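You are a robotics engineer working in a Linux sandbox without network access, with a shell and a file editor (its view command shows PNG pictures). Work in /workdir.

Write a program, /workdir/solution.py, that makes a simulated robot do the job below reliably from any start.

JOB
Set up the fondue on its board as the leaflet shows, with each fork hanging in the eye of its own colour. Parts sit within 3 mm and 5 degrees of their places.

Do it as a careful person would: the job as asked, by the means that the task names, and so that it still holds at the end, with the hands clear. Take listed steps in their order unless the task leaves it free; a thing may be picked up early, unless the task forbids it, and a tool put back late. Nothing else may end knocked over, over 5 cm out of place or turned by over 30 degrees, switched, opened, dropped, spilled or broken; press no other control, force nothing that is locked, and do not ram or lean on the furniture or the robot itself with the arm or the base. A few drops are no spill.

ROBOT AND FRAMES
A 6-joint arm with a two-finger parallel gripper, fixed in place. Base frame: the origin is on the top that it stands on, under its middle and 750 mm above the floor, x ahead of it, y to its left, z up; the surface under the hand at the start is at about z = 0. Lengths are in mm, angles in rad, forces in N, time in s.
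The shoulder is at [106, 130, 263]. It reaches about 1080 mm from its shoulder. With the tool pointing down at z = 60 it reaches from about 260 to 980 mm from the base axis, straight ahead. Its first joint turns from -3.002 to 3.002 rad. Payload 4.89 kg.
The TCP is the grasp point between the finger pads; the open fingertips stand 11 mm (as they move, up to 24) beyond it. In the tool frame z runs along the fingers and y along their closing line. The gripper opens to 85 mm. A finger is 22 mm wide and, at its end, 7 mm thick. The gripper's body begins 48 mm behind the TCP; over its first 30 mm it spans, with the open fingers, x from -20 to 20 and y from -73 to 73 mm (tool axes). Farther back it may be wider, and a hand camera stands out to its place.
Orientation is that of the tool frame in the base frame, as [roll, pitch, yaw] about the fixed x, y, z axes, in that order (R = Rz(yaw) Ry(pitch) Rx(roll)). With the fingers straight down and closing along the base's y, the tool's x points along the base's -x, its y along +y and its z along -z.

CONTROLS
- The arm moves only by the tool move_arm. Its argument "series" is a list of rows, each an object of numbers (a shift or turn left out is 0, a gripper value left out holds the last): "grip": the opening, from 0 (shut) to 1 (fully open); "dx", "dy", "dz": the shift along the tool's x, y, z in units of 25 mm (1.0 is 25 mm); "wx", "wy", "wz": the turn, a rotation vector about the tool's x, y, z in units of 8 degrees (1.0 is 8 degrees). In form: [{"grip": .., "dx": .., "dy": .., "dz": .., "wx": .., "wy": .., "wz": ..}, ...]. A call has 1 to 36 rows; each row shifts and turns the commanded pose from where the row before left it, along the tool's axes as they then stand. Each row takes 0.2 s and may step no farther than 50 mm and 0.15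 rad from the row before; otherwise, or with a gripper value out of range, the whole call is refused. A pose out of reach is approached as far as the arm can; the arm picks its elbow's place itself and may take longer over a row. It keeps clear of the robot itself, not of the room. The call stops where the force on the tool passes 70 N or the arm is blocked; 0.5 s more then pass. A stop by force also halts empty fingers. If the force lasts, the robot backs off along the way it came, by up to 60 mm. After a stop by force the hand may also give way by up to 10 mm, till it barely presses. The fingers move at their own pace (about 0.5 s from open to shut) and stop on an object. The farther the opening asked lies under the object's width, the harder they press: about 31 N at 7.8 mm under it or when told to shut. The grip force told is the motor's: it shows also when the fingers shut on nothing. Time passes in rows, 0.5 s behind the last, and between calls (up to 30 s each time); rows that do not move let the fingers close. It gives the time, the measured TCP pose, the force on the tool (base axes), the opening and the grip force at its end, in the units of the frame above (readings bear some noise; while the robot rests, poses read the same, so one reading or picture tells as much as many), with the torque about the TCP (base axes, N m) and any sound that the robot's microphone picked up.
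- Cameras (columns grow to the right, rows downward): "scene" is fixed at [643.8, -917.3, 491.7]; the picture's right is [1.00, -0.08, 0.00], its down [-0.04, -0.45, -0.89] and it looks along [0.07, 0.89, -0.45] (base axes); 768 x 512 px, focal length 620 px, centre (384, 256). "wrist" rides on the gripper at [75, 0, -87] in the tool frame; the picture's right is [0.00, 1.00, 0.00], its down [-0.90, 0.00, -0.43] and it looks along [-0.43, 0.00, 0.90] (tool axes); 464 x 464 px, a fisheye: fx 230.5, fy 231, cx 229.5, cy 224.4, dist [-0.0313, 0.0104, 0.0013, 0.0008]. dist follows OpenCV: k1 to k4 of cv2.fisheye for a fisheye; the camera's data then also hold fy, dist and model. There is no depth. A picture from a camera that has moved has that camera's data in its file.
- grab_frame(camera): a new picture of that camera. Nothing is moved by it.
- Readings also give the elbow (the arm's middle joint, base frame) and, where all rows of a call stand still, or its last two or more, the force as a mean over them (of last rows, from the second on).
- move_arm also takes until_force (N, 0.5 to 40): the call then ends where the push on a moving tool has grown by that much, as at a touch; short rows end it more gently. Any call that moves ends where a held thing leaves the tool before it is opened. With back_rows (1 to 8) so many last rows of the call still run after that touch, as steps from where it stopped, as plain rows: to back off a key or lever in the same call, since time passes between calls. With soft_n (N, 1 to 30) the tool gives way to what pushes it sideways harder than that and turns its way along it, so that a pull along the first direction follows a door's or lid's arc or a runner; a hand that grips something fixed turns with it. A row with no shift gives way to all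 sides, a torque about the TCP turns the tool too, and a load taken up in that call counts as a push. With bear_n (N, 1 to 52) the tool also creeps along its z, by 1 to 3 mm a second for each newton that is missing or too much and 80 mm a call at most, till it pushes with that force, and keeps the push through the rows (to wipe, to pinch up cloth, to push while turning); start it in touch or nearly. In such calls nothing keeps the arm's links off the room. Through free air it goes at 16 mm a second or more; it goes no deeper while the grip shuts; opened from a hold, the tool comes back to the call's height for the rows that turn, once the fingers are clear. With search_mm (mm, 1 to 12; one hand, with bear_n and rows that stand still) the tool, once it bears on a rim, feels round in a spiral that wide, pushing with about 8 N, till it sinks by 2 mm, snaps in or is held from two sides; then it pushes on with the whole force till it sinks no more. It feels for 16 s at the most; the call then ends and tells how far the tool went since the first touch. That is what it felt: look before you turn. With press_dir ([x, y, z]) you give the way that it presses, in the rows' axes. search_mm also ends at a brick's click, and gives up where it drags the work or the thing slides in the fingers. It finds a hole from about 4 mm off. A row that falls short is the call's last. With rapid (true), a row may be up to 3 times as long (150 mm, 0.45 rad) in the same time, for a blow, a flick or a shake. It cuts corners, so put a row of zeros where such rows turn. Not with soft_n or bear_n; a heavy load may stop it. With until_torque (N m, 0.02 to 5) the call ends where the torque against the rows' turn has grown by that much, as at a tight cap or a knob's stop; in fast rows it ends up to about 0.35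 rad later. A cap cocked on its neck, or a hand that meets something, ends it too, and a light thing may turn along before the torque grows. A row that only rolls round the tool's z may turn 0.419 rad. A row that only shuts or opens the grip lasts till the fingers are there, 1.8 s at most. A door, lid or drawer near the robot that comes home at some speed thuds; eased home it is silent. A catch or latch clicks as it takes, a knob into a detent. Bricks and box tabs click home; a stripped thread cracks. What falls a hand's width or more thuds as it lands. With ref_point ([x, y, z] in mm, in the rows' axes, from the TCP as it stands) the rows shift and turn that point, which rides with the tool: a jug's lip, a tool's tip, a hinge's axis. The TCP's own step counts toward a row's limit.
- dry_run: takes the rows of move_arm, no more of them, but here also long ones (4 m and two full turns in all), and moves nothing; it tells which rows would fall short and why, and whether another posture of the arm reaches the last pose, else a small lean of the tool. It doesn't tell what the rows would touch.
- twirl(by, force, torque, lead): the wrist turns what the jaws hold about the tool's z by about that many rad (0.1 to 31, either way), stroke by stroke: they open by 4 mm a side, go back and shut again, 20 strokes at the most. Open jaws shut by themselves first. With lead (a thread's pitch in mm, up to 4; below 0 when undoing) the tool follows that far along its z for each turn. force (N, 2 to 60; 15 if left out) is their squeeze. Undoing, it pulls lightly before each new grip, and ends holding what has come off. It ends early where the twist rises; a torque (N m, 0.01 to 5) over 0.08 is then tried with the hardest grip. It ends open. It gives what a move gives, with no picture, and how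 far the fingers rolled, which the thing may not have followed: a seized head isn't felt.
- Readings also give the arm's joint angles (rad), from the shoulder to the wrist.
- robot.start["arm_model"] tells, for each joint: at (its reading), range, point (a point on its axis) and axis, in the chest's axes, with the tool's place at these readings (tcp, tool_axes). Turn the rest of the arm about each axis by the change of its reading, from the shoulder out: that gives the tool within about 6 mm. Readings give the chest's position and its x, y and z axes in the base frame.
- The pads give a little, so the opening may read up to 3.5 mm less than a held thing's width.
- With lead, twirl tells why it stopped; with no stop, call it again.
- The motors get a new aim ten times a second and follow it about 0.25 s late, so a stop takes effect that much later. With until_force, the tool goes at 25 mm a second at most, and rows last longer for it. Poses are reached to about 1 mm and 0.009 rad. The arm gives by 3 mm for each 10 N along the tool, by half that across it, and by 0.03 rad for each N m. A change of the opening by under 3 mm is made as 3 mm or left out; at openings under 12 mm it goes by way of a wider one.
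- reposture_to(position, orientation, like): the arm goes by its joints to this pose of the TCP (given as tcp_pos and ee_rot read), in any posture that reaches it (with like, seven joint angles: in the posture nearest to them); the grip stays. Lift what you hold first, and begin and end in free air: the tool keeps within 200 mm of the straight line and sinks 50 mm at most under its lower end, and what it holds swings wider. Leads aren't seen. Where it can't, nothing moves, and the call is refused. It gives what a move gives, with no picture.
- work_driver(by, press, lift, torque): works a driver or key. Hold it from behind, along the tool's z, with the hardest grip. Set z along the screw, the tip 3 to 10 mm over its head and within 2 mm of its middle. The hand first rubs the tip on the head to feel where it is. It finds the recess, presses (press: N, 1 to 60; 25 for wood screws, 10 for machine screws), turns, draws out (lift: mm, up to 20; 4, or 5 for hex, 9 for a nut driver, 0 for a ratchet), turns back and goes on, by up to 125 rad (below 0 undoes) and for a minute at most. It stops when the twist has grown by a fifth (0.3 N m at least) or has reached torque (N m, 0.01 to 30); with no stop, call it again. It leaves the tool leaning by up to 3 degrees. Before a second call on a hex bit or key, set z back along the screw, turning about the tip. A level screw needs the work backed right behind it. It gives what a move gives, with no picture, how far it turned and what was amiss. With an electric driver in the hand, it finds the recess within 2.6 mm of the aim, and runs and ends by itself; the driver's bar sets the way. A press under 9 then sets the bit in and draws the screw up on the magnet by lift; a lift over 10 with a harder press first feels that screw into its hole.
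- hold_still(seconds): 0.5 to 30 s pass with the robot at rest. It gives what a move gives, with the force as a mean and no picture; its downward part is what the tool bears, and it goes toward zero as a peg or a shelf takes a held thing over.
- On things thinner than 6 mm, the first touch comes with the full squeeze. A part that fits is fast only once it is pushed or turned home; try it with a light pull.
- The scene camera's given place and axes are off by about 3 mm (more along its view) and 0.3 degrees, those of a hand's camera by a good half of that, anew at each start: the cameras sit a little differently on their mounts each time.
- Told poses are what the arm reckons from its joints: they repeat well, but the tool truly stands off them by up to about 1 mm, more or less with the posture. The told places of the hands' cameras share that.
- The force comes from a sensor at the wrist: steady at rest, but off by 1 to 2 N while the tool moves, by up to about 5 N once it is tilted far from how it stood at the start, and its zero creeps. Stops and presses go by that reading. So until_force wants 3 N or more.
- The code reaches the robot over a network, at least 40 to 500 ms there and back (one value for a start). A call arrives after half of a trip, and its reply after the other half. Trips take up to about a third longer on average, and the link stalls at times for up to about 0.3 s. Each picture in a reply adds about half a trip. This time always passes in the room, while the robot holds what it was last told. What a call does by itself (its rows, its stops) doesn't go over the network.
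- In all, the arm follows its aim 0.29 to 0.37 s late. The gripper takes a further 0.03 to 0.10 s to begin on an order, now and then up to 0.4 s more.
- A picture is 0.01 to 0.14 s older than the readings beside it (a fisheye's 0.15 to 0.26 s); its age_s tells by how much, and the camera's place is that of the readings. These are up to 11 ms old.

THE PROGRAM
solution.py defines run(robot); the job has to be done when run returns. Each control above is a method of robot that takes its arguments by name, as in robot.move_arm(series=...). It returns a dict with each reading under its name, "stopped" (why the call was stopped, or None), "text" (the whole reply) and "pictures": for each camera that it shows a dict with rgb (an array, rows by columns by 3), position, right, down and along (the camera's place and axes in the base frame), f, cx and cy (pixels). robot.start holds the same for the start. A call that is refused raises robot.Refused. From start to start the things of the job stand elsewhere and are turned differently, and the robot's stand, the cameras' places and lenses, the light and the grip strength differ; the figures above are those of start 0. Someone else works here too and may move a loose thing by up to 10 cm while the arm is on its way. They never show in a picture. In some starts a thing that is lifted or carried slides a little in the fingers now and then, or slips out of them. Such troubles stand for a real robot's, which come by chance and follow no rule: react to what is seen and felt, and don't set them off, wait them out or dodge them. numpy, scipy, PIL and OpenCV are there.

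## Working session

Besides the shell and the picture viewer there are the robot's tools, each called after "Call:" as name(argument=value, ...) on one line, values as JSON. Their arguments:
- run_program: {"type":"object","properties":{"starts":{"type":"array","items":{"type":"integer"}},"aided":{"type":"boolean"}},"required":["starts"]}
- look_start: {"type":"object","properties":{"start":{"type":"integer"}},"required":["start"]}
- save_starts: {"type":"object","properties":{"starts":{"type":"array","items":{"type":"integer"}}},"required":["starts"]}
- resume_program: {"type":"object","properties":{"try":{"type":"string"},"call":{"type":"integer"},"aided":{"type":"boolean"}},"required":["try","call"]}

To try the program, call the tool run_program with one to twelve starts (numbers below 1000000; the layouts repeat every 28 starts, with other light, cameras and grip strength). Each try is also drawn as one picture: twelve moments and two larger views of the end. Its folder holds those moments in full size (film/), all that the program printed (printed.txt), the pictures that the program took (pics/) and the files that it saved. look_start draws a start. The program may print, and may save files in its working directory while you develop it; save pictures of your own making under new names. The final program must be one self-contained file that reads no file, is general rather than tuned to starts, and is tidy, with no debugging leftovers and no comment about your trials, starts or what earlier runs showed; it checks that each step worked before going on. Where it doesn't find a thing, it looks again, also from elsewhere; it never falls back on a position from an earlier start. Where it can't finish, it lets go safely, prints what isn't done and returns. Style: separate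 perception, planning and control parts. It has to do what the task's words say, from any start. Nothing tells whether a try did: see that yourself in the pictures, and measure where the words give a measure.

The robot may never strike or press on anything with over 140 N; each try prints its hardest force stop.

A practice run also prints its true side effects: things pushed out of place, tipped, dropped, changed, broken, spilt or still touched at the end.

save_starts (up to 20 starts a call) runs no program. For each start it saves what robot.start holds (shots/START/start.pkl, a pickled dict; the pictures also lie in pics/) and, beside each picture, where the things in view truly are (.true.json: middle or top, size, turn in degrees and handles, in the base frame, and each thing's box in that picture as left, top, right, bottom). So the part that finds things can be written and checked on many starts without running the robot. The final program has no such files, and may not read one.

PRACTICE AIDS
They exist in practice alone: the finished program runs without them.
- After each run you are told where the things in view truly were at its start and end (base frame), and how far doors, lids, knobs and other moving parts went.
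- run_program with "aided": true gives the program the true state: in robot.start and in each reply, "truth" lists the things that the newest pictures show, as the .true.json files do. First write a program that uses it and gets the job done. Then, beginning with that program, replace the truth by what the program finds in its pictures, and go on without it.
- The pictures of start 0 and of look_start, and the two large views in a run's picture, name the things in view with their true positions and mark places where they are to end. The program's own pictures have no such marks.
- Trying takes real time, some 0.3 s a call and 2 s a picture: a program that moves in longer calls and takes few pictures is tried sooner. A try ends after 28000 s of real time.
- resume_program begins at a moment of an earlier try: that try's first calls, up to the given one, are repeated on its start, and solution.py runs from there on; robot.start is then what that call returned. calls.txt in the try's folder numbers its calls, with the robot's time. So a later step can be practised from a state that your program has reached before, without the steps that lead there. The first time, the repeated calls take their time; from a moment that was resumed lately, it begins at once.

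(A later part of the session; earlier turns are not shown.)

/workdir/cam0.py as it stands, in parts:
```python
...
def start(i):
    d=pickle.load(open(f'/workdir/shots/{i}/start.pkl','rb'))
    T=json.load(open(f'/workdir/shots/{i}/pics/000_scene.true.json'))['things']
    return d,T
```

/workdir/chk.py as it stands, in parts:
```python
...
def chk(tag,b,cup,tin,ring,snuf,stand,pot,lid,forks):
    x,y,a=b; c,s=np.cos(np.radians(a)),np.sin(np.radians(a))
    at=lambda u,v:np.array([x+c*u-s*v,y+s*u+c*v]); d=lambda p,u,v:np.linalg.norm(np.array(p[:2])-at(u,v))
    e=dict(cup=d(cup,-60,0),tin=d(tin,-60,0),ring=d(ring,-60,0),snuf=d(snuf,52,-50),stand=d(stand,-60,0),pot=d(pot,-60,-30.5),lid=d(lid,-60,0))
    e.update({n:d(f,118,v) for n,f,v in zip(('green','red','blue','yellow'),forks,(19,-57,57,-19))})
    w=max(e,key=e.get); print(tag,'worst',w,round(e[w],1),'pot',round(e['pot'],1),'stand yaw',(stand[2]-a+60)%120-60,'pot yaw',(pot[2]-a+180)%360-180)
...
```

Call:
run_program(starts=[4018,4019,4020,4021,4022,4023,4026,4027,4029,4031])

```text
start 4018: the program ran to its end; ended at 815 s after 488 calls; force stops 0; side effects: none; picture: runs/038_start4018/film.png
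truly, at the start (base frame, mm): fondue board middle [509.0, -169.0, 68.0], turned 3.0 degrees; burner cup middle [956.0, -358.0, 12.0], turned -5.0 degrees; fuel tin middle [319.0, -319.0, 20.0], turned -136.0 degrees; flame ring middle [424.0, -363.0, 8.0], turned -86.0 degrees; snuffer middle [536.0, -343.0, 16.0], turned 120.0 degrees; iron stand middle [774.0, -345.0, 43.0], turned -81.0 degrees; fondue pot middle [908.0, -129.0, 36.0], turned -83.0 degrees; pot lid middle [214.0, -121.0, 20.0], turned -31.0 degrees; fondue fork middle [168.0, -373.0, 20.0], turned -95.0 degrees; fondue fork middle [171.0, -337.0, 20.0], turned -95.0 degrees; fondue fork middle [174.0, -302.0, 20.0], turned -95.0 degrees; fondue fork middle [177.0, -266.0, 20.0], turned -95.0 degrees; leaflet middle [582.0, 111.0, 133.0], turned 0.0 degrees; fork rest middle [171.0, -319.0, 12.0], turned 175.0 degrees
truly, at the end (base frame, mm): fondue board middle [509.0, -169.0, 68.0], turned 3.0 degrees; burner cup middle [449.0, -172.0, 30.0], turned -20.0 degrees; fuel tin middle [449.0, -171.0, 42.0], turned -103.0 degrees; flame ring middle [449.0, -171.0, 58.0], turned -66.0 degrees; snuffer middle [562.0, -217.0, 34.0], turned 147.0 degrees; iron stand middle [449.0, -171.0, 61.0], turned -117.0 degrees; fondue pot middle [451.0, -203.0, 133.0], turned 3.0 degrees; pot lid middle [448.0, -171.0, 182.0], turned -35.0 degrees; fondue fork middle [626.0, -144.0, 113.0], turned 83.0 degrees; fondue fork middle [630.0, -220.0, 113.0], turned -8.0 degrees; fondue fork middle [624.0, -106.0, 113.0], turned 67.0 degrees; fondue fork middle [628.0, -182.0, 113.0], turned 71.0 degrees; leaflet middle [582.0, 111.0, 133.0], turned 0.0 degrees
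The fondue is set up.

start 4019: the program ran to its end; ended at 655 s after 400 calls; force stops 0; side effects: none; picture: runs/038_start4019/film.png
truly, at the start (base frame, mm): fondue board middle [573.0, -10.0, 68.0], turned 43.0 degrees; burner cup middle [959.0, 179.0, 12.0], turned 92.0 degrees; fuel tin middle [637.0, -219.0, 20.0], turned 69.0 degrees; flame ring middle [824.0, -88.0, 8.0], turned 57.0 degrees; snuffer middle [731.0, -69.0, 16.0], turned 105.0 degrees; iron stand middle [907.0, 21.0, 43.0], turned 128.0 degrees; fondue pot middle [878.0, 331.0, 36.0], turned 123.0 degrees; pot lid middle [337.0, -137.0, 20.0], turned 57.0 degrees; fondue fork middle [449.0, -430.0, 20.0], turned -72.0 degrees; fondue fork middle [438.0, -395.0, 20.0], turned -72.0 degrees; fondue fork middle [426.0, -361.0, 20.0], turned -72.0 degrees; fondue fork middle [415.0, -327.0, 20.0], turned -72.0 degrees; leaflet middle [486.0, 298.0, 133.0], turned 47.0 degrees
truly, at the end (base frame, mm): fondue board middle [573.0, -10.0, 68.0], turned 43.0 degrees; burner cup middle [530.0, -52.0, 30.0], turned 63.0 degrees; fuel tin middle [529.0, -51.0, 42.0], turned 82.0 degrees; flame ring middle [529.0, -50.0, 58.0], turned 28.0 degrees; snuffer middle [645.0, -11.0, 34.0], turned 136.0 degrees; iron stand middle [529.0, -52.0, 61.0], turned 163.0 degrees; fondue pot middle [550.0, -73.0, 133.0], turned 44.0 degrees; pot lid middle [529.0, -51.0, 182.0], turned 88.0 degrees; fondue fork middle [646.0, 84.0, 113.0], turned -22.0 degrees; fondue fork middle [698.0, 29.0, 113.0], turned -23.0 degrees; fondue fork middle [621.0, 112.0, 113.0], turned -17.0 degrees; fondue fork middle [672.0, 56.0, 113.0], turned 86.0 degrees; leaflet middle [486.0,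 298.0, 133.0], turned 47.0 degrees
The fondue is set up.

start 4020: the program ran to its end; ended at 1012 s after 522 calls; force stops 0; side effects: none; picture: runs/038_start4020/film.png
truly, at the start (base frame, mm): fondue board middle [477.0, -426.0, 68.0], turned -2.0 degrees; burner cup middle [950.0, -551.0, 12.0], turned -119.0 degrees; fuel tin middle [318.0, -612.0, 20.0], turned -178.0 degrees; flame ring middle [458.0, -603.0, 8.0], turned 84.0 degrees; snuffer middle [593.0, -635.0, 16.0], turned -81.0 degrees; iron stand middle [769.0, -574.0, 43.0], turned -100.0 degrees; fondue pot middle [801.0, -391.0, 36.0], turned 100.0 degrees; pot lid middle [203.0, -293.0, 20.0], turned -27.0 degrees; fondue fork middle [159.0, -610.0, 20.0], turned -98.0 degrees; fondue fork middle [164.0, -575.0, 20.0], turned -98.0 degrees; fondue fork middle [168.0, -539.0, 20.0], turned -98.0 degrees; fondue fork middle [173.0, -503.0, 20.0], turned -98.0 degrees; fork rest middle [164.0, -557.0, 12.0], turned 172.0 degrees
truly, at the end (base frame, mm): fondue board middle [477.0, -426.0, 68.0], turned -2.0 degrees; burner cup middle [417.0, -424.0, 30.0], turned -68.0 degrees; fuel tin middle [417.0, -424.0, 42.0], turned -162.0 degrees; flame ring middle [417.0, -423.0, 58.0], turned 88.0 degrees; snuffer middle [526.0, -477.0, 34.0], turned -47.0 degrees; iron stand middle [416.0, -424.0, 61.0], turned -122.0 degrees; fondue pot middle [416.0, -454.0, 133.0], turned -2.0 degrees; pot lid middle [417.0, -423.0, 182.0], turned 1.0 degrees; fondue fork middle [595.0, -411.0, 113.0], turned -5.0 degrees; fondue fork middle [593.0, -487.0, 113.0], turned 56.0 degrees; fondue fork middle [597.0, -373.0, 113.0], turned 24.0 degrees; fondue fork middle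 [594.0, -449.0, 113.0], turned 63.0 degrees; leaflet middle [635.0, -142.0, 133.0], turned -4.0 degrees
The fondue is set up.

start 4021: the program ran to its end; ended at 596 s after 360 calls; force stops 0; side effects: none; picture: runs/038_start4021/film.png
truly, at the start (base frame, mm): fondue board middle [610.0, 43.0, 68.0], turned 41.0 degrees; burner cup middle [972.0, 200.0, 12.0], turned 132.0 degrees; fuel tin middle [632.0, -170.0, 20.0], turned 153.0 degrees; flame ring middle [740.0, -130.0, 8.0], turned 128.0 degrees; snuffer middle [812.0, -6.0, 16.0], turned -119.0 degrees; iron stand middle [919.0, 68.0, 43.0], turned 50.0 degrees; fondue pot middle [823.0, 257.0, 36.0], turned -62.0 degrees; pot lid middle [419.0, -157.0, 20.0], turned 42.0 degrees; fondue fork middle [553.0, -345.0, 20.0], turned -55.0 degrees; fondue fork middle [532.0, -316.0, 20.0], turned -55.0 degrees; fondue fork middle [511.0, -287.0, 20.0], turned -55.0 degrees; fondue fork middle [490.0, -257.0, 20.0], turned -55.0 degrees; leaflet middle [582.0, 359.0, 133.0], turned 44.0 degrees
truly, at the end (base frame, mm): fondue board middle [610.0, 43.0, 68.0], turned 41.0 degrees; burner cup middle [565.0, 3.0, 30.0], turned 161.0 degrees; fuel tin middle [565.0, 3.0, 42.0], turned 170.0 degrees; flame ring middle [566.0, 3.0, 58.0], turned 139.0 degrees; snuffer middle [682.0, 40.0, 34.0], turned -89.0 degrees; iron stand middle [565.0, 3.0, 61.0], turned 41.0 degrees; fondue pot middle [583.0, -20.0, 133.0], turned 41.0 degrees; pot lid middle [565.0, 3.0, 182.0], turned 72.0 degrees; fondue fork middle [686.0, 135.0, 113.0], turned 90.0 degrees; fondue fork middle [736.0, 78.0, 113.0], turned 18.0 degrees; fondue fork middle [660.0, 164.0, 113.0], turned 94.0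 degrees; fondue fork middle [711.0, 107.0, 113.0], turned 17.0 degrees; leaflet middle [582.0, 359.0, 133.0], turned 44.0 degrees
The fondue is set up.

start 4022: the program ran to its end; ended at 769 s after 480 calls; force stops 0; side effects: none; picture: runs/038_start4022/film.png
truly, at the start (base frame, mm): fondue board middle [569.0, -68.0, 68.0], turned 7.0 degrees; burner cup middle [999.0, -287.0, 12.0], turned -95.0 degrees; fuel tin middle [501.0, -273.0, 20.0], turned -134.0 degrees; flame ring middle [600.0, -255.0, 8.0], turned -168.0 degrees; snuffer middle [678.0, -292.0, 16.0], turned 148.0 degrees; iron stand middle [880.0, -203.0, 43.0], turned 4.0 degrees; fondue pot middle [868.0, -31.0, 36.0], turned 99.0 degrees; pot lid middle [271.0, -43.0, 20.0], turned -8.0 degrees; fondue fork middle [290.0, -268.0, 20.0], turned -92.0 degrees; fondue fork middle [291.0, -232.0, 20.0], turned -92.0 degrees; fondue fork middle [292.0, -196.0, 20.0], turned -92.0 degrees; fondue fork middle [293.0, -160.0, 20.0], turned -92.0 degrees; leaflet middle [677.0, 200.0, 133.0], turned -2.0 degrees; fork rest middle [289.0, -214.0, 12.0], turned 178.0 degrees
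truly, at the end (base frame, mm): fondue board middle [569.0, -68.0, 68.0], turned 7.0 degrees; burner cup middle [509.0, -76.0, 30.0], turned 14.0 degrees; fuel tin middle [509.0, -76.0, 42.0], turned -115.0 degrees; flame ring middle [510.0, -76.0, 58.0], turned -161.0 degrees; snuffer middle [626.0, -112.0, 34.0], turned 167.0 degrees; iron stand middle [509.0, -76.0, 61.0], turned 7.0 degrees; fondue pot middle [513.0, -107.0, 133.0], turned 7.0 degrees; pot lid middle [508.0, -75.0, 182.0], turned -1.0 degrees; fondue fork middle [684.0, -35.0, 113.0], turned 71.0 degrees; fondue fork middle [693.0, -111.0, 113.0], turned 1.0 degrees; fondue fork middle [679.0, 2.0, 113.0], turned 73.0 degrees; fondue fork middle [689.0, -73.0, 113.0], turned 53.0 degrees; leaflet middle [677.0, 200.0, 133.0], turned -2.0 degrees
The fondue is set up.

start 4023: the program ran to its end; ended at 896 s after 490 calls; force stops 0; side effects: none; picture: runs/038_start4023/film.png
truly, at the start (base frame, mm): fondue board middle [486.0, -430.0, 68.0], turned -12.0 degrees; burner cup middle [964.0, -511.0, 12.0], turned 93.0 degrees; fuel tin middle [364.0, -628.0, 20.0], turned 45.0 degrees; flame ring middle [452.0, -628.0, 8.0], turned 103.0 degrees; snuffer middle [568.0, -623.0, 16.0], turned 10.0 degrees; iron stand middle [762.0, -612.0, 43.0], turned 45.0 degrees; fondue pot middle [806.0, -421.0, 36.0], turned 87.0 degrees; pot lid middle [210.0, -339.0, 20.0], turned -19.0 degrees; fondue fork middle [149.0, -615.0, 20.0], turned -80.0 degrees; fondue fork middle [143.0, -580.0, 20.0], turned -80.0 degrees; fondue fork middle [137.0, -544.0, 20.0], turned -80.0 degrees; fondue fork middle [131.0, -509.0, 20.0], turned -80.0 degrees; fork rest middle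 [138.0, -563.0, 12.0], turned -170.0 degrees
truly, at the end (base frame, mm): fondue board middle [486.0, -430.0, 68.0], turned -12.0 degrees; burner cup middle [428.0, -418.0, 30.0], turned 130.0 degrees; fuel tin middle [428.0, -418.0, 42.0], turned 63.0 degrees; flame ring middle [427.0, -417.0, 58.0], turned 108.0 degrees; snuffer middle [527.0, -489.0, 34.0], turned 34.0 degrees; iron stand middle [428.0, -417.0, 61.0], turned -11.0 degrees; fondue pot middle [421.0, -447.0, 133.0], turned -12.0 degrees; pot lid middle [428.0, -418.0, 182.0], turned 11.0 degrees; fondue fork middle [606.0, -435.0, 113.0], turned -16.0 degrees; fondue fork middle [590.0, -509.0, 113.0], turned -18.0 degrees; fondue fork middle [613.0, -398.0, 113.0], turned 107.0 degrees; fondue fork middle [598.0, -472.0, 113.0], turned -18.0 degrees; leaflet middle [598.0, -143.0, 133.0], turned 1.0 degrees
The fondue is set up.

start 4026: the program ran to its end; ended at 828 s after 490 calls; force stops 0; side effects: none; picture: runs/038_start4026/film.png
truly, at the start (base frame, mm): fondue board middle [644.0, -195.0, 68.0], turned -168.0 degrees; burner cup middle [1044.0, -294.0, 12.0], turned 110.0 degrees; fuel tin middle [531.0, -379.0, 20.0], turned -156.0 degrees; flame ring middle [639.0, -370.0, 8.0], turned 149.0 degrees; snuffer middle [777.0, -387.0, 16.0], turned 144.0 degrees; iron stand middle [915.0, -356.0, 43.0], turned 176.0 degrees; fondue pot middle [952.0, -155.0, 36.0], turned -89.0 degrees; pot lid middle [384.0, -137.0, 20.0], turned 7.0 degrees; fondue fork middle [284.0, -366.0, 20.0], turned -84.0 degrees; fondue fork middle [280.0, -331.0, 20.0], turned -84.0 degrees; fondue fork middle [277.0, -295.0, 20.0], turned -84.0 degrees; fondue fork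 middle [273.0, -259.0, 20.0], turned -84.0 degrees; fork rest middle [276.0, -313.0, 12.0], turned -174.0 degrees
truly, at the end (base frame, mm): fondue board middle [732.0, -203.0, 68.0], turned -167.0 degrees; burner cup middle [792.0, -189.0, 30.0], turned 58.0 degrees; fuel tin middle [792.0, -189.0, 42.0], turned -124.0 degrees; flame ring middle [792.0, -189.0, 58.0], turned 171.0 degrees; snuffer middle [671.0, -166.0, 34.0], turned 115.0 degrees; iron stand middle [790.0, -189.0, 61.0], turned -167.0 degrees; fondue pot middle [786.0, -159.0, 133.0], turned -169.0 degrees; pot lid middle [791.0, -189.0, 182.0], turned 36.0 degrees; fondue fork middle [622.0, -248.0, 113.0], turned 140.0 degrees; fondue fork middle [604.0, -174.0, 113.0], turned 83.0 degrees; fondue fork middle [631.0, -285.0, 113.0], turned 89.0 degrees; fondue fork middle [613.0, -211.0, 113.0], turned 91.0 degrees; leaflet middle [763.0, 142.0, 133.0], turned -10.0 degrees
The fondue is set up.

start 4027: the program ran to its end; ended at 864 s after 446 calls; force stops 0; side effects: none; picture: runs/038_start4027/film.png
truly, at the start (base frame, mm): fondue board middle [670.0, -1.0, 68.0], turned 41.0 degrees; burner cup middle [1064.0, 205.0, 12.0], turned -147.0 degrees; fuel tin middle [535.0, 95.0, 20.0], turned -83.0 degrees; flame ring middle [709.0, -198.0, 8.0], turned -24.0 degrees; snuffer middle [988.0, 267.0, 16.0], turned -61.0 degrees; iron stand middle [936.0, 117.0, 43.0], turned 46.0 degrees; fondue pot middle [861.0, 312.0, 36.0], turned 129.0 degrees; pot lid middle [343.0, -54.0, 20.0], turned -69.0 degrees; fondue fork middle [502.0, -286.0, 20.0], turned -75.0 degrees; fondue fork middle [493.0, -251.0, 20.0], turned -75.0 degrees; fondue fork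 middle [484.0, -216.0, 20.0], turned -75.0 degrees; fondue fork middle [475.0, -181.0, 20.0], turned -75.0 degrees; leaflet middle [507.0, 329.0, 133.0], turned 51.0 degrees
truly, at the end (base frame, mm): fondue board middle [670.0, -1.0, 68.0], turned 41.0 degrees; burner cup middle [625.0, -40.0, 30.0], turned 116.0 degrees; fuel tin middle [625.0, -40.0, 42.0], turned -96.0 degrees; flame ring middle [625.0, -40.0, 58.0], turned -12.0 degrees; snuffer middle [742.0, -5.0, 34.0], turned -67.0 degrees; iron stand middle [624.0, -41.0, 61.0], turned 41.0 degrees; fondue pot middle [644.0, -62.0, 133.0], turned 42.0 degrees; pot lid middle [625.0, -40.0, 182.0], turned -70.0 degrees; fondue fork middle [746.0, 91.0, 113.0], turned 84.0 degrees; fondue fork middle [796.0, 34.0, 113.0], turned 26.0 degrees; fondue fork middle [720.0, 120.0, 113.0], turned 101.0 degrees; fondue fork middle [770.0, 63.0, 113.0], turned 41.0 degrees; leaflet middle [505.0, 331.0, 133.0], turned 52.0 degrees
The fondue is set up.

start 4029: the program ran to its end; ended at 706 s after 461 calls; force stops 0; side effects: none; picture: runs/038_start4029/film.png
truly, at the start (base frame, mm): fondue board middle [658.0, 11.0, 68.0], turned -135.0 degrees; burner cup middle [1076.0, 234.0, 12.0], turned 0.0 degrees; fuel tin middle [686.0, -219.0, 20.0], turned -137.0 degrees; flame ring middle [764.0, -100.0, 8.0], turned -100.0 degrees; snuffer middle [870.0, -25.0, 16.0], turned 56.0 degrees; iron stand middle [959.0, 117.0, 43.0], turned 30.0 degrees; fondue pot middle [850.0, 263.0, 36.0], turned 130.0 degrees; pot lid middle [372.0, -98.0, 20.0], turned 18.0 degrees; fondue fork middle [543.0, -269.0, 20.0], turned -42.0 degrees; fondue fork middle [516.0, -245.0, 20.0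], turned -42.0 degrees; fondue fork middle [489.0, -221.0, 20.0], turned -42.0 degrees; fondue fork middle [463.0, -197.0, 20.0], turned -42.0 degrees; leaflet middle [477.0, 303.0, 133.0], turned 35.0 degrees
truly, at the end (base frame, mm): fondue board middle [658.0, 11.0, 68.0], turned -135.0 degrees; burner cup middle [700.0, 53.0, 30.0], turned 51.0 degrees; fuel tin middle [701.0, 53.0, 42.0], turned -116.0 degrees; flame ring middle [700.0, 53.0, 58.0], turned -91.0 degrees; snuffer middle [586.0, 8.0, 34.0], turned -6.0 degrees; iron stand middle [700.0, 53.0, 61.0], turned -15.0 degrees; fondue pot middle [679.0, 73.0, 133.0], turned -135.0 degrees; pot lid middle [701.0, 53.0, 182.0], turned 52.0 degrees; fondue fork middle [589.0, -87.0, 113.0], turned 153.0 degrees; fondue fork middle [535.0, -34.0, 113.0], turned 13.0 degrees; fondue fork middle [616.0, -114.0, 113.0], turned -62.0 degrees; fondue fork middle [562.0, -60.0, 113.0], turned 147.0 degrees; leaflet middle [477.0, 303.0, 133.0], turned 35.0 degrees; fork rest middle [501.0, -234.0, 12.0], turned -132.0 degrees
The fondue is set up.

start 4031: the program ran to its end; ended at 675 s after 377 calls; force stops 0; side effects: none; picture: runs/038_start4031/film.png
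truly, at the start (base frame, mm): fondue board middle [681.0, 42.0, 68.0], turned 40.0 degrees; burner cup middle [1083.0, 241.0, 12.0], turned -121.0 degrees; fuel tin middle [684.0, -194.0, 20.0], turned 126.0 degrees; flame ring middle [775.0, -111.0, 8.0], turned -81.0 degrees; snuffer middle [859.0, -3.0, 16.0], turned 97.0 degrees; iron stand middle [957.0, 135.0, 43.0], turned 169.0 degrees; fondue pot middle [856.0, 311.0, 36.0], turned 141.0 degrees; pot lid middle [442.0, -94.0, 20.0], turned 60.0 degrees; fondue fork middle [581.0, -309.0, 20.0], turned -45.0 degrees; fondue fork middle [555.0, -283.0, 20.0], turned -45.0 degrees; fondue fork middle [530.0, -258.0, 20.0], turned -45.0 degrees; fondue fork middle [504.0, -232.0, 20.0], turned -45.0 degrees; fork rest middle [541.0, -272.0, 12.0], turned -135.0 degrees
truly, at the end (base frame, mm): fondue board middle [681.0, 42.0, 68.0], turned 40.0 degrees; burner cup middle [636.0, 3.0, 30.0], turned 136.0 degrees; fuel tin middle [637.0, 4.0, 42.0], turned 142.0 degrees; flame ring middle [636.0, 3.0, 58.0], turned -78.0 degrees; snuffer middle [753.0, 37.0, 34.0], turned 125.0 degrees; iron stand middle [635.0, 3.0, 61.0], turned 161.0 degrees; fondue pot middle [655.0, -19.0, 133.0], turned 40.0 degrees; pot lid middle [636.0, 3.0, 182.0], turned 82.0 degrees; fondue fork middle [758.0, 133.0, 113.0], turned 89.0 degrees; fondue fork middle [808.0, 75.0, 113.0], turned 15.0 degrees; fondue fork middle [734.0, 162.0, 113.0], turned 103.0 degrees; fondue fork middle [783.0, 104.0, 113.0], turned 21.0 degrees; leaflet middle [590.0, 364.0, 133.0], turned 40.0 degrees
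The fondue is set up.
```

```bash
cd /workdir && md5sum solution.py final.py final_v37.py && cat chk.py && python3 - <<'E'
from chk import chk
chk(4018,(509,-169,3),(449,-172),(449,-171),(449,-171),(562,-217),(449,-171,-117),(451,-203,3),(448,-171),[(626,-144),(630,-220),(624,-106),(628,-182)])
chk(4019,(573,-10,43),(530,-52),(529,-51),(529,-50),(645,-11),(529,-52,163),(550,-73,44),(529,-51),[(646,84),(698,29),(621,112),(672,56)])
chk(4020,(477,-426,-2),(417,-424),(417,-424),(417,-423),(526,-477),(416,-424,-122),(416,-454,-2),(417,-423),[(595,-411),(593,-487),(597,-373),(594,-449)])
chk(4021,(610,43,41),(565,3),(565,3),(566,3),(682,40),(565,3,41),(583,-20,41),(565,3),[(686,135),(736,78),(660,164),(711,107)])
chk(4022,(569,-68,7),(509,-76),(509,-76),(510,-76),(626,-112),(509,-76,7),(513,-107,7),(508,-75),[(684,-35),(693,-111),(679,2),(689,-73)])
chk(4023,(486,-430,-12),(428,-418),(428,-418),(427,-417),(527,-489),(428,-417,-11),(421,-447,-12),(428,-418),[(606,-435),(590,-509),(613,-398),(598,-472)])
chk(4026,(732,-203,-167),(792,-189),(792,-189),(792,-189),(671,-166),(790,-189,-167),(786,-159,-169),(791,-189),[(622,-248),(604,-174),(631,-285),(613,-211)])
chk(4027,(670,-1,41),(625,-40),(625,-40),(625,-40),(742,-5),(624,-41,41),(644,-62,42),(625,-40),[(746,91),(796,34),(720,120),(770,63)])
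chk(4029,(658,11,-135),(700,53),(701,53),(700,53),(586,8),(700,53,-15),(679,73,-135),(701,53),[(589,-87),(535,-34),(616,-114),(562,-60)])
chk(4031,(681,42,40),(636,3),(637,4),(636,3),(753,37),(635,3,161),(655,-19,40),(636,3),[(758,133),(808,75),(734,162),(783,104)])
E
```

```text
2466822d3acef8be654d91f2d47f07d8  solution.py
2466822d3acef8be654d91f2d47f07d8  final.py
2466822d3acef8be654d91f2d47f07d8  final_v37.py
import numpy as np
def chk(tag,b,cup,tin,ring,snuf,stand,pot,lid,forks):
    x,y,a=b; c,s=np.cos(np.radians(a)),np.sin(np.radians(a))
    at=lambda u,v:np.array([x+c*u-s*v,y+s*u+c*v]); d=lambda p,u,v:np.linalg.norm(np.array(p[:2])-at(u,v))
    e=dict(cup=d(cup,-60,0),tin=d(tin,-60,0),ring=d(ring,-60,0),snuf=d(snuf,52,-50),stand=d(stand,-60,0),pot=d(pot,-60,-30.5),lid=d(lid,-60,0))
    e.update({n:d(f,118,v) for n,f,v in zip(('green','red','blue','yellow'),forks,(19,-57,57,-19))})
    w=max(e,key=e.get); print(tag,'worst',w,round(e[w],1),'pot',round(e['pot'],1),'stand yaw',(stand[2]-a+60)%120-60,'pot yaw',(pot[2]-a+180)%360-180)
if __name__=='__main__':
    chk(1000,(602,-122,-5),(542,-118),(542,-118),(541,-118),(650,-177),(542,-118,-5),(539,-149,-4),(542,-119),[(721,-113),(715,-188),(724,-76),(718,-150)])
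    chk(1001,(601,-187,-7),(542,-180),(542,-180),(541,-179),(646,-243),(541,-179,-7),(538,-209,-6),(541,-180),[(720,-183),(710,-258),(725,-145),(715,-220)])
    chk(1003,(670,-1,41),(625,-40),(625,-40),(626,-40),(742,-3),(625,-40,42),(644,-63,42),(625,-40),[(746,92),(796,35),(720,120),(770,64)])
    chk(1004,(630,53,48),(589,9),(590,8),(589,9),(701,58),(589,9,48),(611,-11,48),(589,8),[(694,153),(751,103),(667,179),(723,127)])
    chk(1005,(658,11,-135),(700,53),(701,54),(701,54),(586,8),(700,54,-15),(680,74,-135),(701,53),[(590,-86),(535,-33),(616,-114),(562,-59)])
    chk(1006,(654,32,45),(612,-11),(613,-11),(612,-11),(726,33),(612,-11,165),(633,-31,45),(611,-10),[(724,129),(778,75),(698,155),(750,102)])
    chk(1007,(681,42,40),(636,3),(635,3),(636,3),(754,37),(635,4,160),(656,-20,41),(636,3),[(759,133),(808,75),(734,162),(783,104)])
    chk(1008,(653,15,46),(612,-28),(612,-28),(612,-28),(725,17),(612,-27,165),(635,-48,49),(613,-28),[(722,113),(777,60),(695,140),(749,87)])
    chk(1009,(609,-158,180),(669,-159),(669,-158),(668,-158),(557,-108),(668,-159,59),(669,-130,179),(669,-160),[(490,-176),(491,-101),(490,-215),(490,-139)])
4018 worst snuf 1.7 pot 0.5 stand yaw 0 pot yaw 0
4019 worst cup 1.4 pot 0.2 stand yaw 0 pot yaw 1
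4020 worst snuf 1.5 pot 0.4 stand yaw 0 pot yaw 0
4021 worst pot 1.8 pot 1.8 stand yaw 0 pot yaw 0
4022 worst lid 1.5 pot 1.4 stand yaw 0 pot yaw 0
4023 worst red 1.4 pot 0.4 stand yaw 1 pot yaw 0
4026 worst pot 2.5 pot 2.5 stand yaw 0 pot yaw -2
4027 worst yellow 1.8 pot 1.6 stand yaw 0 pot yaw 1
4029 worst red 2.0 pot 2.0 stand yaw 0 pot yaw 0
4031 worst tin 2.0 pot 1.0 stand yaw 1 pot yaw 0
```

```bash
cd /workdir && ls -d runs/038_* && for d in runs/038_*; do echo "== $d"; ls $d | tr '\n' ' '; echo; cat $d/printed.txt | tail -15; wc -l $d/calls.txt; done; head -30 runs/038_start4020/calls.txt
```

```text
runs/038_start4018
runs/038_start4019
runs/038_start4020
runs/038_start4021
runs/038_start4022
runs/038_start4023
runs/038_start4026
runs/038_start4027
runs/038_start4029
runs/038_start4031
== runs/038_start4018
calls.txt film film.png pics printed.txt solution.py 
The fondue is set up.
488 runs/038_start4018/calls.txt
== runs/038_start4019
calls.txt film film.png pics printed.txt solution.py 
The fondue is set up.
400 runs/038_start4019/calls.txt
== runs/038_start4020
calls.txt film film.png pics printed.txt solution.py 
The fondue is set up.
522 runs/038_start4020/calls.txt
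== runs/038_start4021
calls.txt film film.png pics printed.txt solution.py 
The fondue is set up.
360 runs/038_start4021/calls.txt
== runs/038_start4022
calls.txt film film.png pics printed.txt solution.py 
The fondue is set up.
480 runs/038_start4022/calls.txt
== runs/038_start4023
calls.txt film film.png pics printed.txt solution.py 
The fondue is set up.
490 runs/038_start4023/calls.txt
== runs/038_start4026
calls.txt film film.png pics printed.txt solution.py 
The fondue is set up.
490 runs/038_start4026/calls.txt
== runs/038_start4027
calls.txt film film.png pics printed.txt solution.py 
The fondue is set up.
446 runs/038_start4027/calls.txt
== runs/038_start4029
calls.txt film film.png pics printed.txt solution.py 
The fondue is set up.
461 runs/038_start4029/calls.txt
== runs/038_start4031
calls.txt film film.png pics printed.txt solution.py 
The fondue is set up.
377 runs/038_start4031/calls.txt
1 4.4 s move_arm
2 4.8 s dry_run
3 10.2 s move_arm
4 11.5 s hold_still
5 11.9 s grab_frame
6 12.5 s dry_run
7 15.5 s move_arm
8 16.8 s hold_still
9 17.2 s grab_frame
10 17.8 s dry_run
11 21.0 s move_arm
12 22.4 s hold_still
13 22.7 s grab_frame
14 23.3 s dry_run
15 26.3 s move_arm
16 27.7 s hold_still
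17 28.1 s grab_frame
18 28.7 s dry_run
19 31.6 s move_arm
20 33.0 s hold_still
21 33.4 s grab_frame
22 34.0 s dry_run
23 37.1 s move_arm
24 38.5 s hold_still
25 38.9 s grab_frame
26 39.5 s dry_run
27 42.6 s move_arm
28 44.0 s hold_still
29 44.4 s grab_frame
30 45.0 s dry_run
```

```bash
cd /workdir && python3 - <<'E'
import glob,re
for d in sorted(glob.glob('runs/038_start*')):
    L=[l.split() for l in open(d+'/calls.txt')]
    s=''.join({'move_arm':'m','dry_run':'d','hold_still':'h','grab_frame':'g','reposture_to':'R'}.get(l[3],'?') for l in L)
    print(d[-4:],len(s),L[-1][1],'dmhm at',[(m.start()+1,L[m.start()][1]) for m in re.finditer('dmhm',s)],'R',s.count('R'),'g',s.count('g'))
    print('   ',s)
E
wc -l solution.py; ls src_v37
```

```text
4018 488 814.4 dmhm at [] R 0 g 84
    mdmhgdmhgdmhgdmhgdmhgdmhgdmhgdmhgdmhgdmhgdmhgdmhgdmhgdmhgdmhgdmhgdmhgdmhgmhgmmmmmmhdmhgmmmmhmmhgdmhgmhgmmmhdmhgmmmhmmhgdmhgmhgmmmhdmhgmmmhmmhgdmhgmhgmmmhdmhgmmmmmmhmmhgdmhgmhgmmmhdmhgmmmmhmmhgdmhgdmhgdmhgmhgmmmhdmhgmmmmmmhmmhgdmhgmhgmmmmmmhdmhgmmmmmmhmmhgdmhgmhgmmmhdmmmmmmhmmhgdmhgmhgmmmmhdmhgmmmmmhhgmhmmhgdmhgmhgmmmhdmmmmmmhmmhgdmhgmhgmmmhdmhgmmmmmhhgmhmmhgdmhgdmhgdmhgmhgmmmhdmmmmmmhmmhgdmhgmhgmmmhdmmhgmmmmmmhhgmhmmhgdmhgmhgmmmhdmmmmmmhmmhgdmhgmhgmmmhdmmhgmmmmmmhhgmhmmhgdmhgdmhgdmhg
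4019 400 654.8 dmhm at [] R 0 g 72
    mdmhgdmhgdmhgdmhgdmhgdmhgdmhgdmhgdmhgdmhgdmhgdmhgdmhgdmhgdmhgdmhgmhgmmmmmhdmhgmmmhmmhgdmhgmhgmmmhdmhgmmmmmmhmmhgdmhgmhgmmmhdmhgmmmmmhmmhgdmhgmhgmmmhdmhgmmmmmmhmmhgdmhgmhgmmmmhdmhgmmmmmmhmmhgdmhgdmhgdmhgmhgmmmmmhdmhgmmmmhmmhgdmhgmhgmmmmmmhdmhgmmmmmmhmmhgdmhgmhgmmmhdmhgmmmmmmhhgmhmmhgdmhgdmhgdmhgmhgmmmhdmmhgmmmhhgmhmmhgdmhgmhgmmmmhdmmhgmmmmmmhhgmhmmhgdmhgdmhgdmhgmhgmmmhdmmhgmmmmhhgmhmmhgdmhgdmhgdmhg
4020 522 1011.2 dmhm at [] R 0 g 88
    mdmhgdmhgdmhgdmhgdmhgdmhgdmhgdmhgdmhgdmhgdmhgdmhgdmhgdmhgdmhgdmmmmmmmmdmhgdmhgdmhgmhgmmmhdmhgmmmmmmhmmhgdmhgdmhgddmmmmmmmmdmhgdmhgdmhgmhgmmmhdmhgmmmmhmmhgdmhgmhgmmmmhdmhgmmmmmmhmmhgdmhgmhgmmmhdmhgmmmmmmhmmhgdmhgmhgmmmmhdmhgmmmmmmhmmhgdmhgdmhgdmhgmhgmmmhdmhgmmmmmmhmmhgdmhgmhgmmmhdmhgmmmmmmhmmhgdmhgmhgmmmmmhdmmmmmhmmhgdmhgmhgmmmmmmhdmhgmmmmmhhgmhmmhgdmhgmhgmmmhdmmmhmmhgdmhgmhgmmmhdmhgmmmmmmhhgmhmmhgdmhgdmhgdmhgmhgmmmmhdmmmhmmhgdmhgmhgmmmhdmhgmmmhhgmhmmhgdmhgmhgmmmmhdmmmmmmhmmhgdmhgmhgmmmhdmhgmmmmmmhhgmhmmhgdmhgdmhgdmhg
4021 360 595.6 dmhm at [] R 0 g 66
    dmhgdmhgdmhgdmhgdmhgdmhgdmhgdmhgdmhgdmhgdmhgdmhgdmhgdmhgmhgmmmhdmhgmmmhmmhgdmhgmhgmmmhdmhgmmmmmmhmmhgdmhgmhgmmmhdmhgmmmhmmhgdmhgmhgmmmmhdmhgmmmmhmmhgdmhgmhgmmmhdmhgmmmmmmhmmhgdmhgdmhgdmhgmhgmmmhdmhgmmmmmhmmhgdmhgmhgmmmhdmhgmmmhmmhgdmhgmhgmmmhdmhgmmmmmmhhgmhmmhgdmhgmhgmmmhdmhgmmmmmmhhgmhmmhgdmhgmhgmmmhdmhgmmmmmmhhgmhmmhgdmhgmhgmmmhdmhgmmmhhgmhmmhgdmhgdmhgdmhg
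4022 480 769.4 dmhm at [] R 0 g 86
    mdmhgdmhgdmhgdmhgdmhgdmhgdmhgdmhgdmhgdmhgdmhgdmhgdmhgdmhgdmhgdmhgdmhgdmhgdmhgdmhgdmhgdmhgmhgmmmhdmhgmmmmmmhmmhgdmhgmhgmmmhdmhgmmmhmmhgdmhgmhgmmmhdmhgmmmmmmhmmhgdmhgmhgmmmhdmhgmmmmmmhmmhgdmhgmhgmmmhdmhgmmmmhmmhgdmhgdmhgdmhgmhgmmmhdmhgmmmhmmhgdmhgmhgmmmhdmhgmmmhmmhgdmhgmhgmmmhdmmmhmmhgdmhgmhgmmmhdmhgmmmhhgmhmmhgdmhgmhgmmmhdmmmmmmhmmhgdmhgmhgmmmhdmhgmmmmmmhhgmhmmhgdmhgmhgmmmhdmmmhmmhgdmhgmhgmmmmhdmmhgmmmmmmhhgmhmmhgdmhgmhgmmmmhdmmmhmmhgdmhgmhgmmmmhdmhgmmmmmmhhgmhmmhgdmhgdmhgdmhg
4023 490 895.7 dmhm at [] R 0 g 85
    mdmhgdmhgdmhgdmhgdmhgdmhgdmhgdmhgdmhgdmhgdmhgdmhgdmhgdmhgdmhgdmmhgdmhgddmmmmmmmmdmhgdmhgdmhghmdmhgdmhgdmhgmhgmmmhdmhgmmmhmmhgdmhgdmhgddmmmmmmmmdmhgdmhgdmhgmhgmmmmhdmhgmmmhmmhgdmhgmhgmmmhdmhgmmmmmmhmmhgdmhgmhgmmmmmmhdmhgmmmmmmhmmhgdmhgmhgmmmhdmhgmmmmmmhmmhgdmhgdmhgdmhgmhgmmmhdmhgmmmmmmhmmhgdmhgmhgmmmhdmhgmmmhmmhgdmhgmhgmmmhdmhgmmmmmmhhgmhmmhgdmhgmhgmmmhdmmmmmmhmmhgdmhgmhgmmmmhdmhgmmmmmmhhgmhmmhgdmhgmhgmmmhdmhgmmmmmmhhgmhmmhgdmhgmhgmmmhdmmmmmmhmmhgdmhgmhgmmmhdmmhgmmmhhgmhmmhgdmhgdmhgdmhg
4026 490 827.9 dmhm at [] R 0 g 89
    mdmhgdmhgdmhgdmhgdmhgdmhgdmhgdmhgdmhgdmhgdmhgdmhgdmhgdmhgdmhgdmhgdmhgdmhgdmhgdmhgdmhgdmhgmhgmmmhdmhgmmmmhhgmmhgdmhgmhgmmmmhdmhgmmmhmmhgdmhgmhgmmmhdmhgmmmhmmhgdmhgmhgmmmmhdmhgmmmmmmhmmhgdmhgmhgmmmhdmhgmmmhmmhgdmhgdmhgdmhgmhgmmmhdmhgmmmmmmhmmhgdmhgmhgmmmhdmhgmmmhmmhgdmhgmhgmmmhdmmmmmmhmmhgdmhgmhgmmmhdmhgmmmmmmhhgmhmmhgdmhgmhgmmmhdmmmhmmhgdmhgmhgmmmhdmhgmmmhhgmhmmhgdmhgdmhgdmhgmhgmmmhdmmmmmmhmmhgdmhgmhgmmmhdmhgmmmmmmhhgmhmmhgdmhgmhgmmmhdmmmmhmmhgdmhgmhgmmmmhdmhgmmmmmmhhgmhmmhgdmhgdmhgdmhg
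4027 446 863.8 dmhm at [] R 0 g 76
    mdmhgdmhgdmhgdmhgdmhgdmhgdmhgdmhgdmhgdmhgdmhgdmhgdmhgdmhgdmhgdmmhgdmhgddmmmmmmmmdmhgdmhgdmhgmhgmmmmmmhdmhgmmmmmmhmmhgdmhgdmhgddmmmmmmmmdmhgdmhgdmhgmhgmmmmhdmhgmmmmmmhmmhgdmhgmhgmmmhdmhgmmmmmmhmmhgdmhgmhgmmmhdmhgmmmhmmhgdmhgmhgmmmmhdmhgmmmmmhmmhgdmhgdmhgdmhgmhgmmmhdmhgmmmmhmmhgdmhgmhgmmmmhdmhgmmmmmmhmmhgdmhgmhgmmmhdmhgmmmmmhhgmhmmhgdmhgmhgmmmmhdmhgmmmmmmhhgmhmmhgdmhgmhgmmmhdmmhgmmmmmmhhgmhmmhgdmhgmhgmmmmmmhdmmhgmmmmmmhmmmmhhgmhmmhgdmhgdmhgdmhg
4029 461 705.6 dmhm at [] R 0 g 82
    mdmhgdmhgdmhgdmhgdmhgdmhgdmhgdmhgdmhgdmhgdmhgdmhgdmhgdmhgdmhgdmhgmhgmmmmmhdmhgmmmmmhmmhgdmhgmhgmmmhdmhgmmmhmmhgdmhgmhgmmmhdmhgmmmhmmhgdmhgmhgmmmhdmhgmmmmmmhmmhgdmhgmhgmmmhdmhgmmhhgmmhgdmhgdmhghmdmhgdmhgdmhgmhgmmmhdmhgmmmhmmhgdmhgdmhgdmhgmhgmmmmhdmhgmmmhmmhgdmhgmhgmmmhdmhgmmmmhmmhgdmhgmhgmmmhdmhgmmmmmmhhgmhmmhgdmhgmhgmmmhdmmhgmmmmmmhhgmhmmhgdmhgdmhgdmhgmhgmmmmhdmmhgmmmmmmhmmmmmhmmmmmhhgmmmmhmmmmmmmhhgmhmmhgdmhgmhgmmmmmhdmhgmmmmmmhhgmhmmhgdmhgdmhgdmhgdmhgdmhg
4031 377 674.3 dmhm at [] R 0 g 68
    dmhgdmhgdmhgdmhgdmhgdmhgdmhgdmhgdmhgdmhgdmhgdmhgdmhgdmhgdmhgdmhgmhgmmmhdmhgmmmmmhmmhgdmhgmhgmmmhdmhgmmmhmmhgdmhgmhgmmmhdmhgmmmmhmmhgdmhgmhgmmmmhdmhgmmmmmmhmmhgdmhgmhgmmmmmmhdmhgmmmmmhmmhgdmhgdmhgdmhgmhgmmmmmmhdmhgmmmhmmhgdmhgmhgmmmhdmhgmmmmhmmhgdmhgmhgmmmhdmhgmmmmhhgmhmmhgdmhgmhgmmmmmmhdmhgmmmmmmhhgmhmmhgdmhgmhgmmmhdmhgmmmhhgmhmmhgdmhgmhgmmmmmhdmhgmmmmmmhhgmhmmhgdmhgdmhgdmhg
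2330 solution.py
a_head.py
b_set.py
c0_world.py
c1_fit.py
c2_find.py
d_kin.py
e2_grasp.py
e_route.py
f2_scout.py
f_arm.py
g_job.py
```

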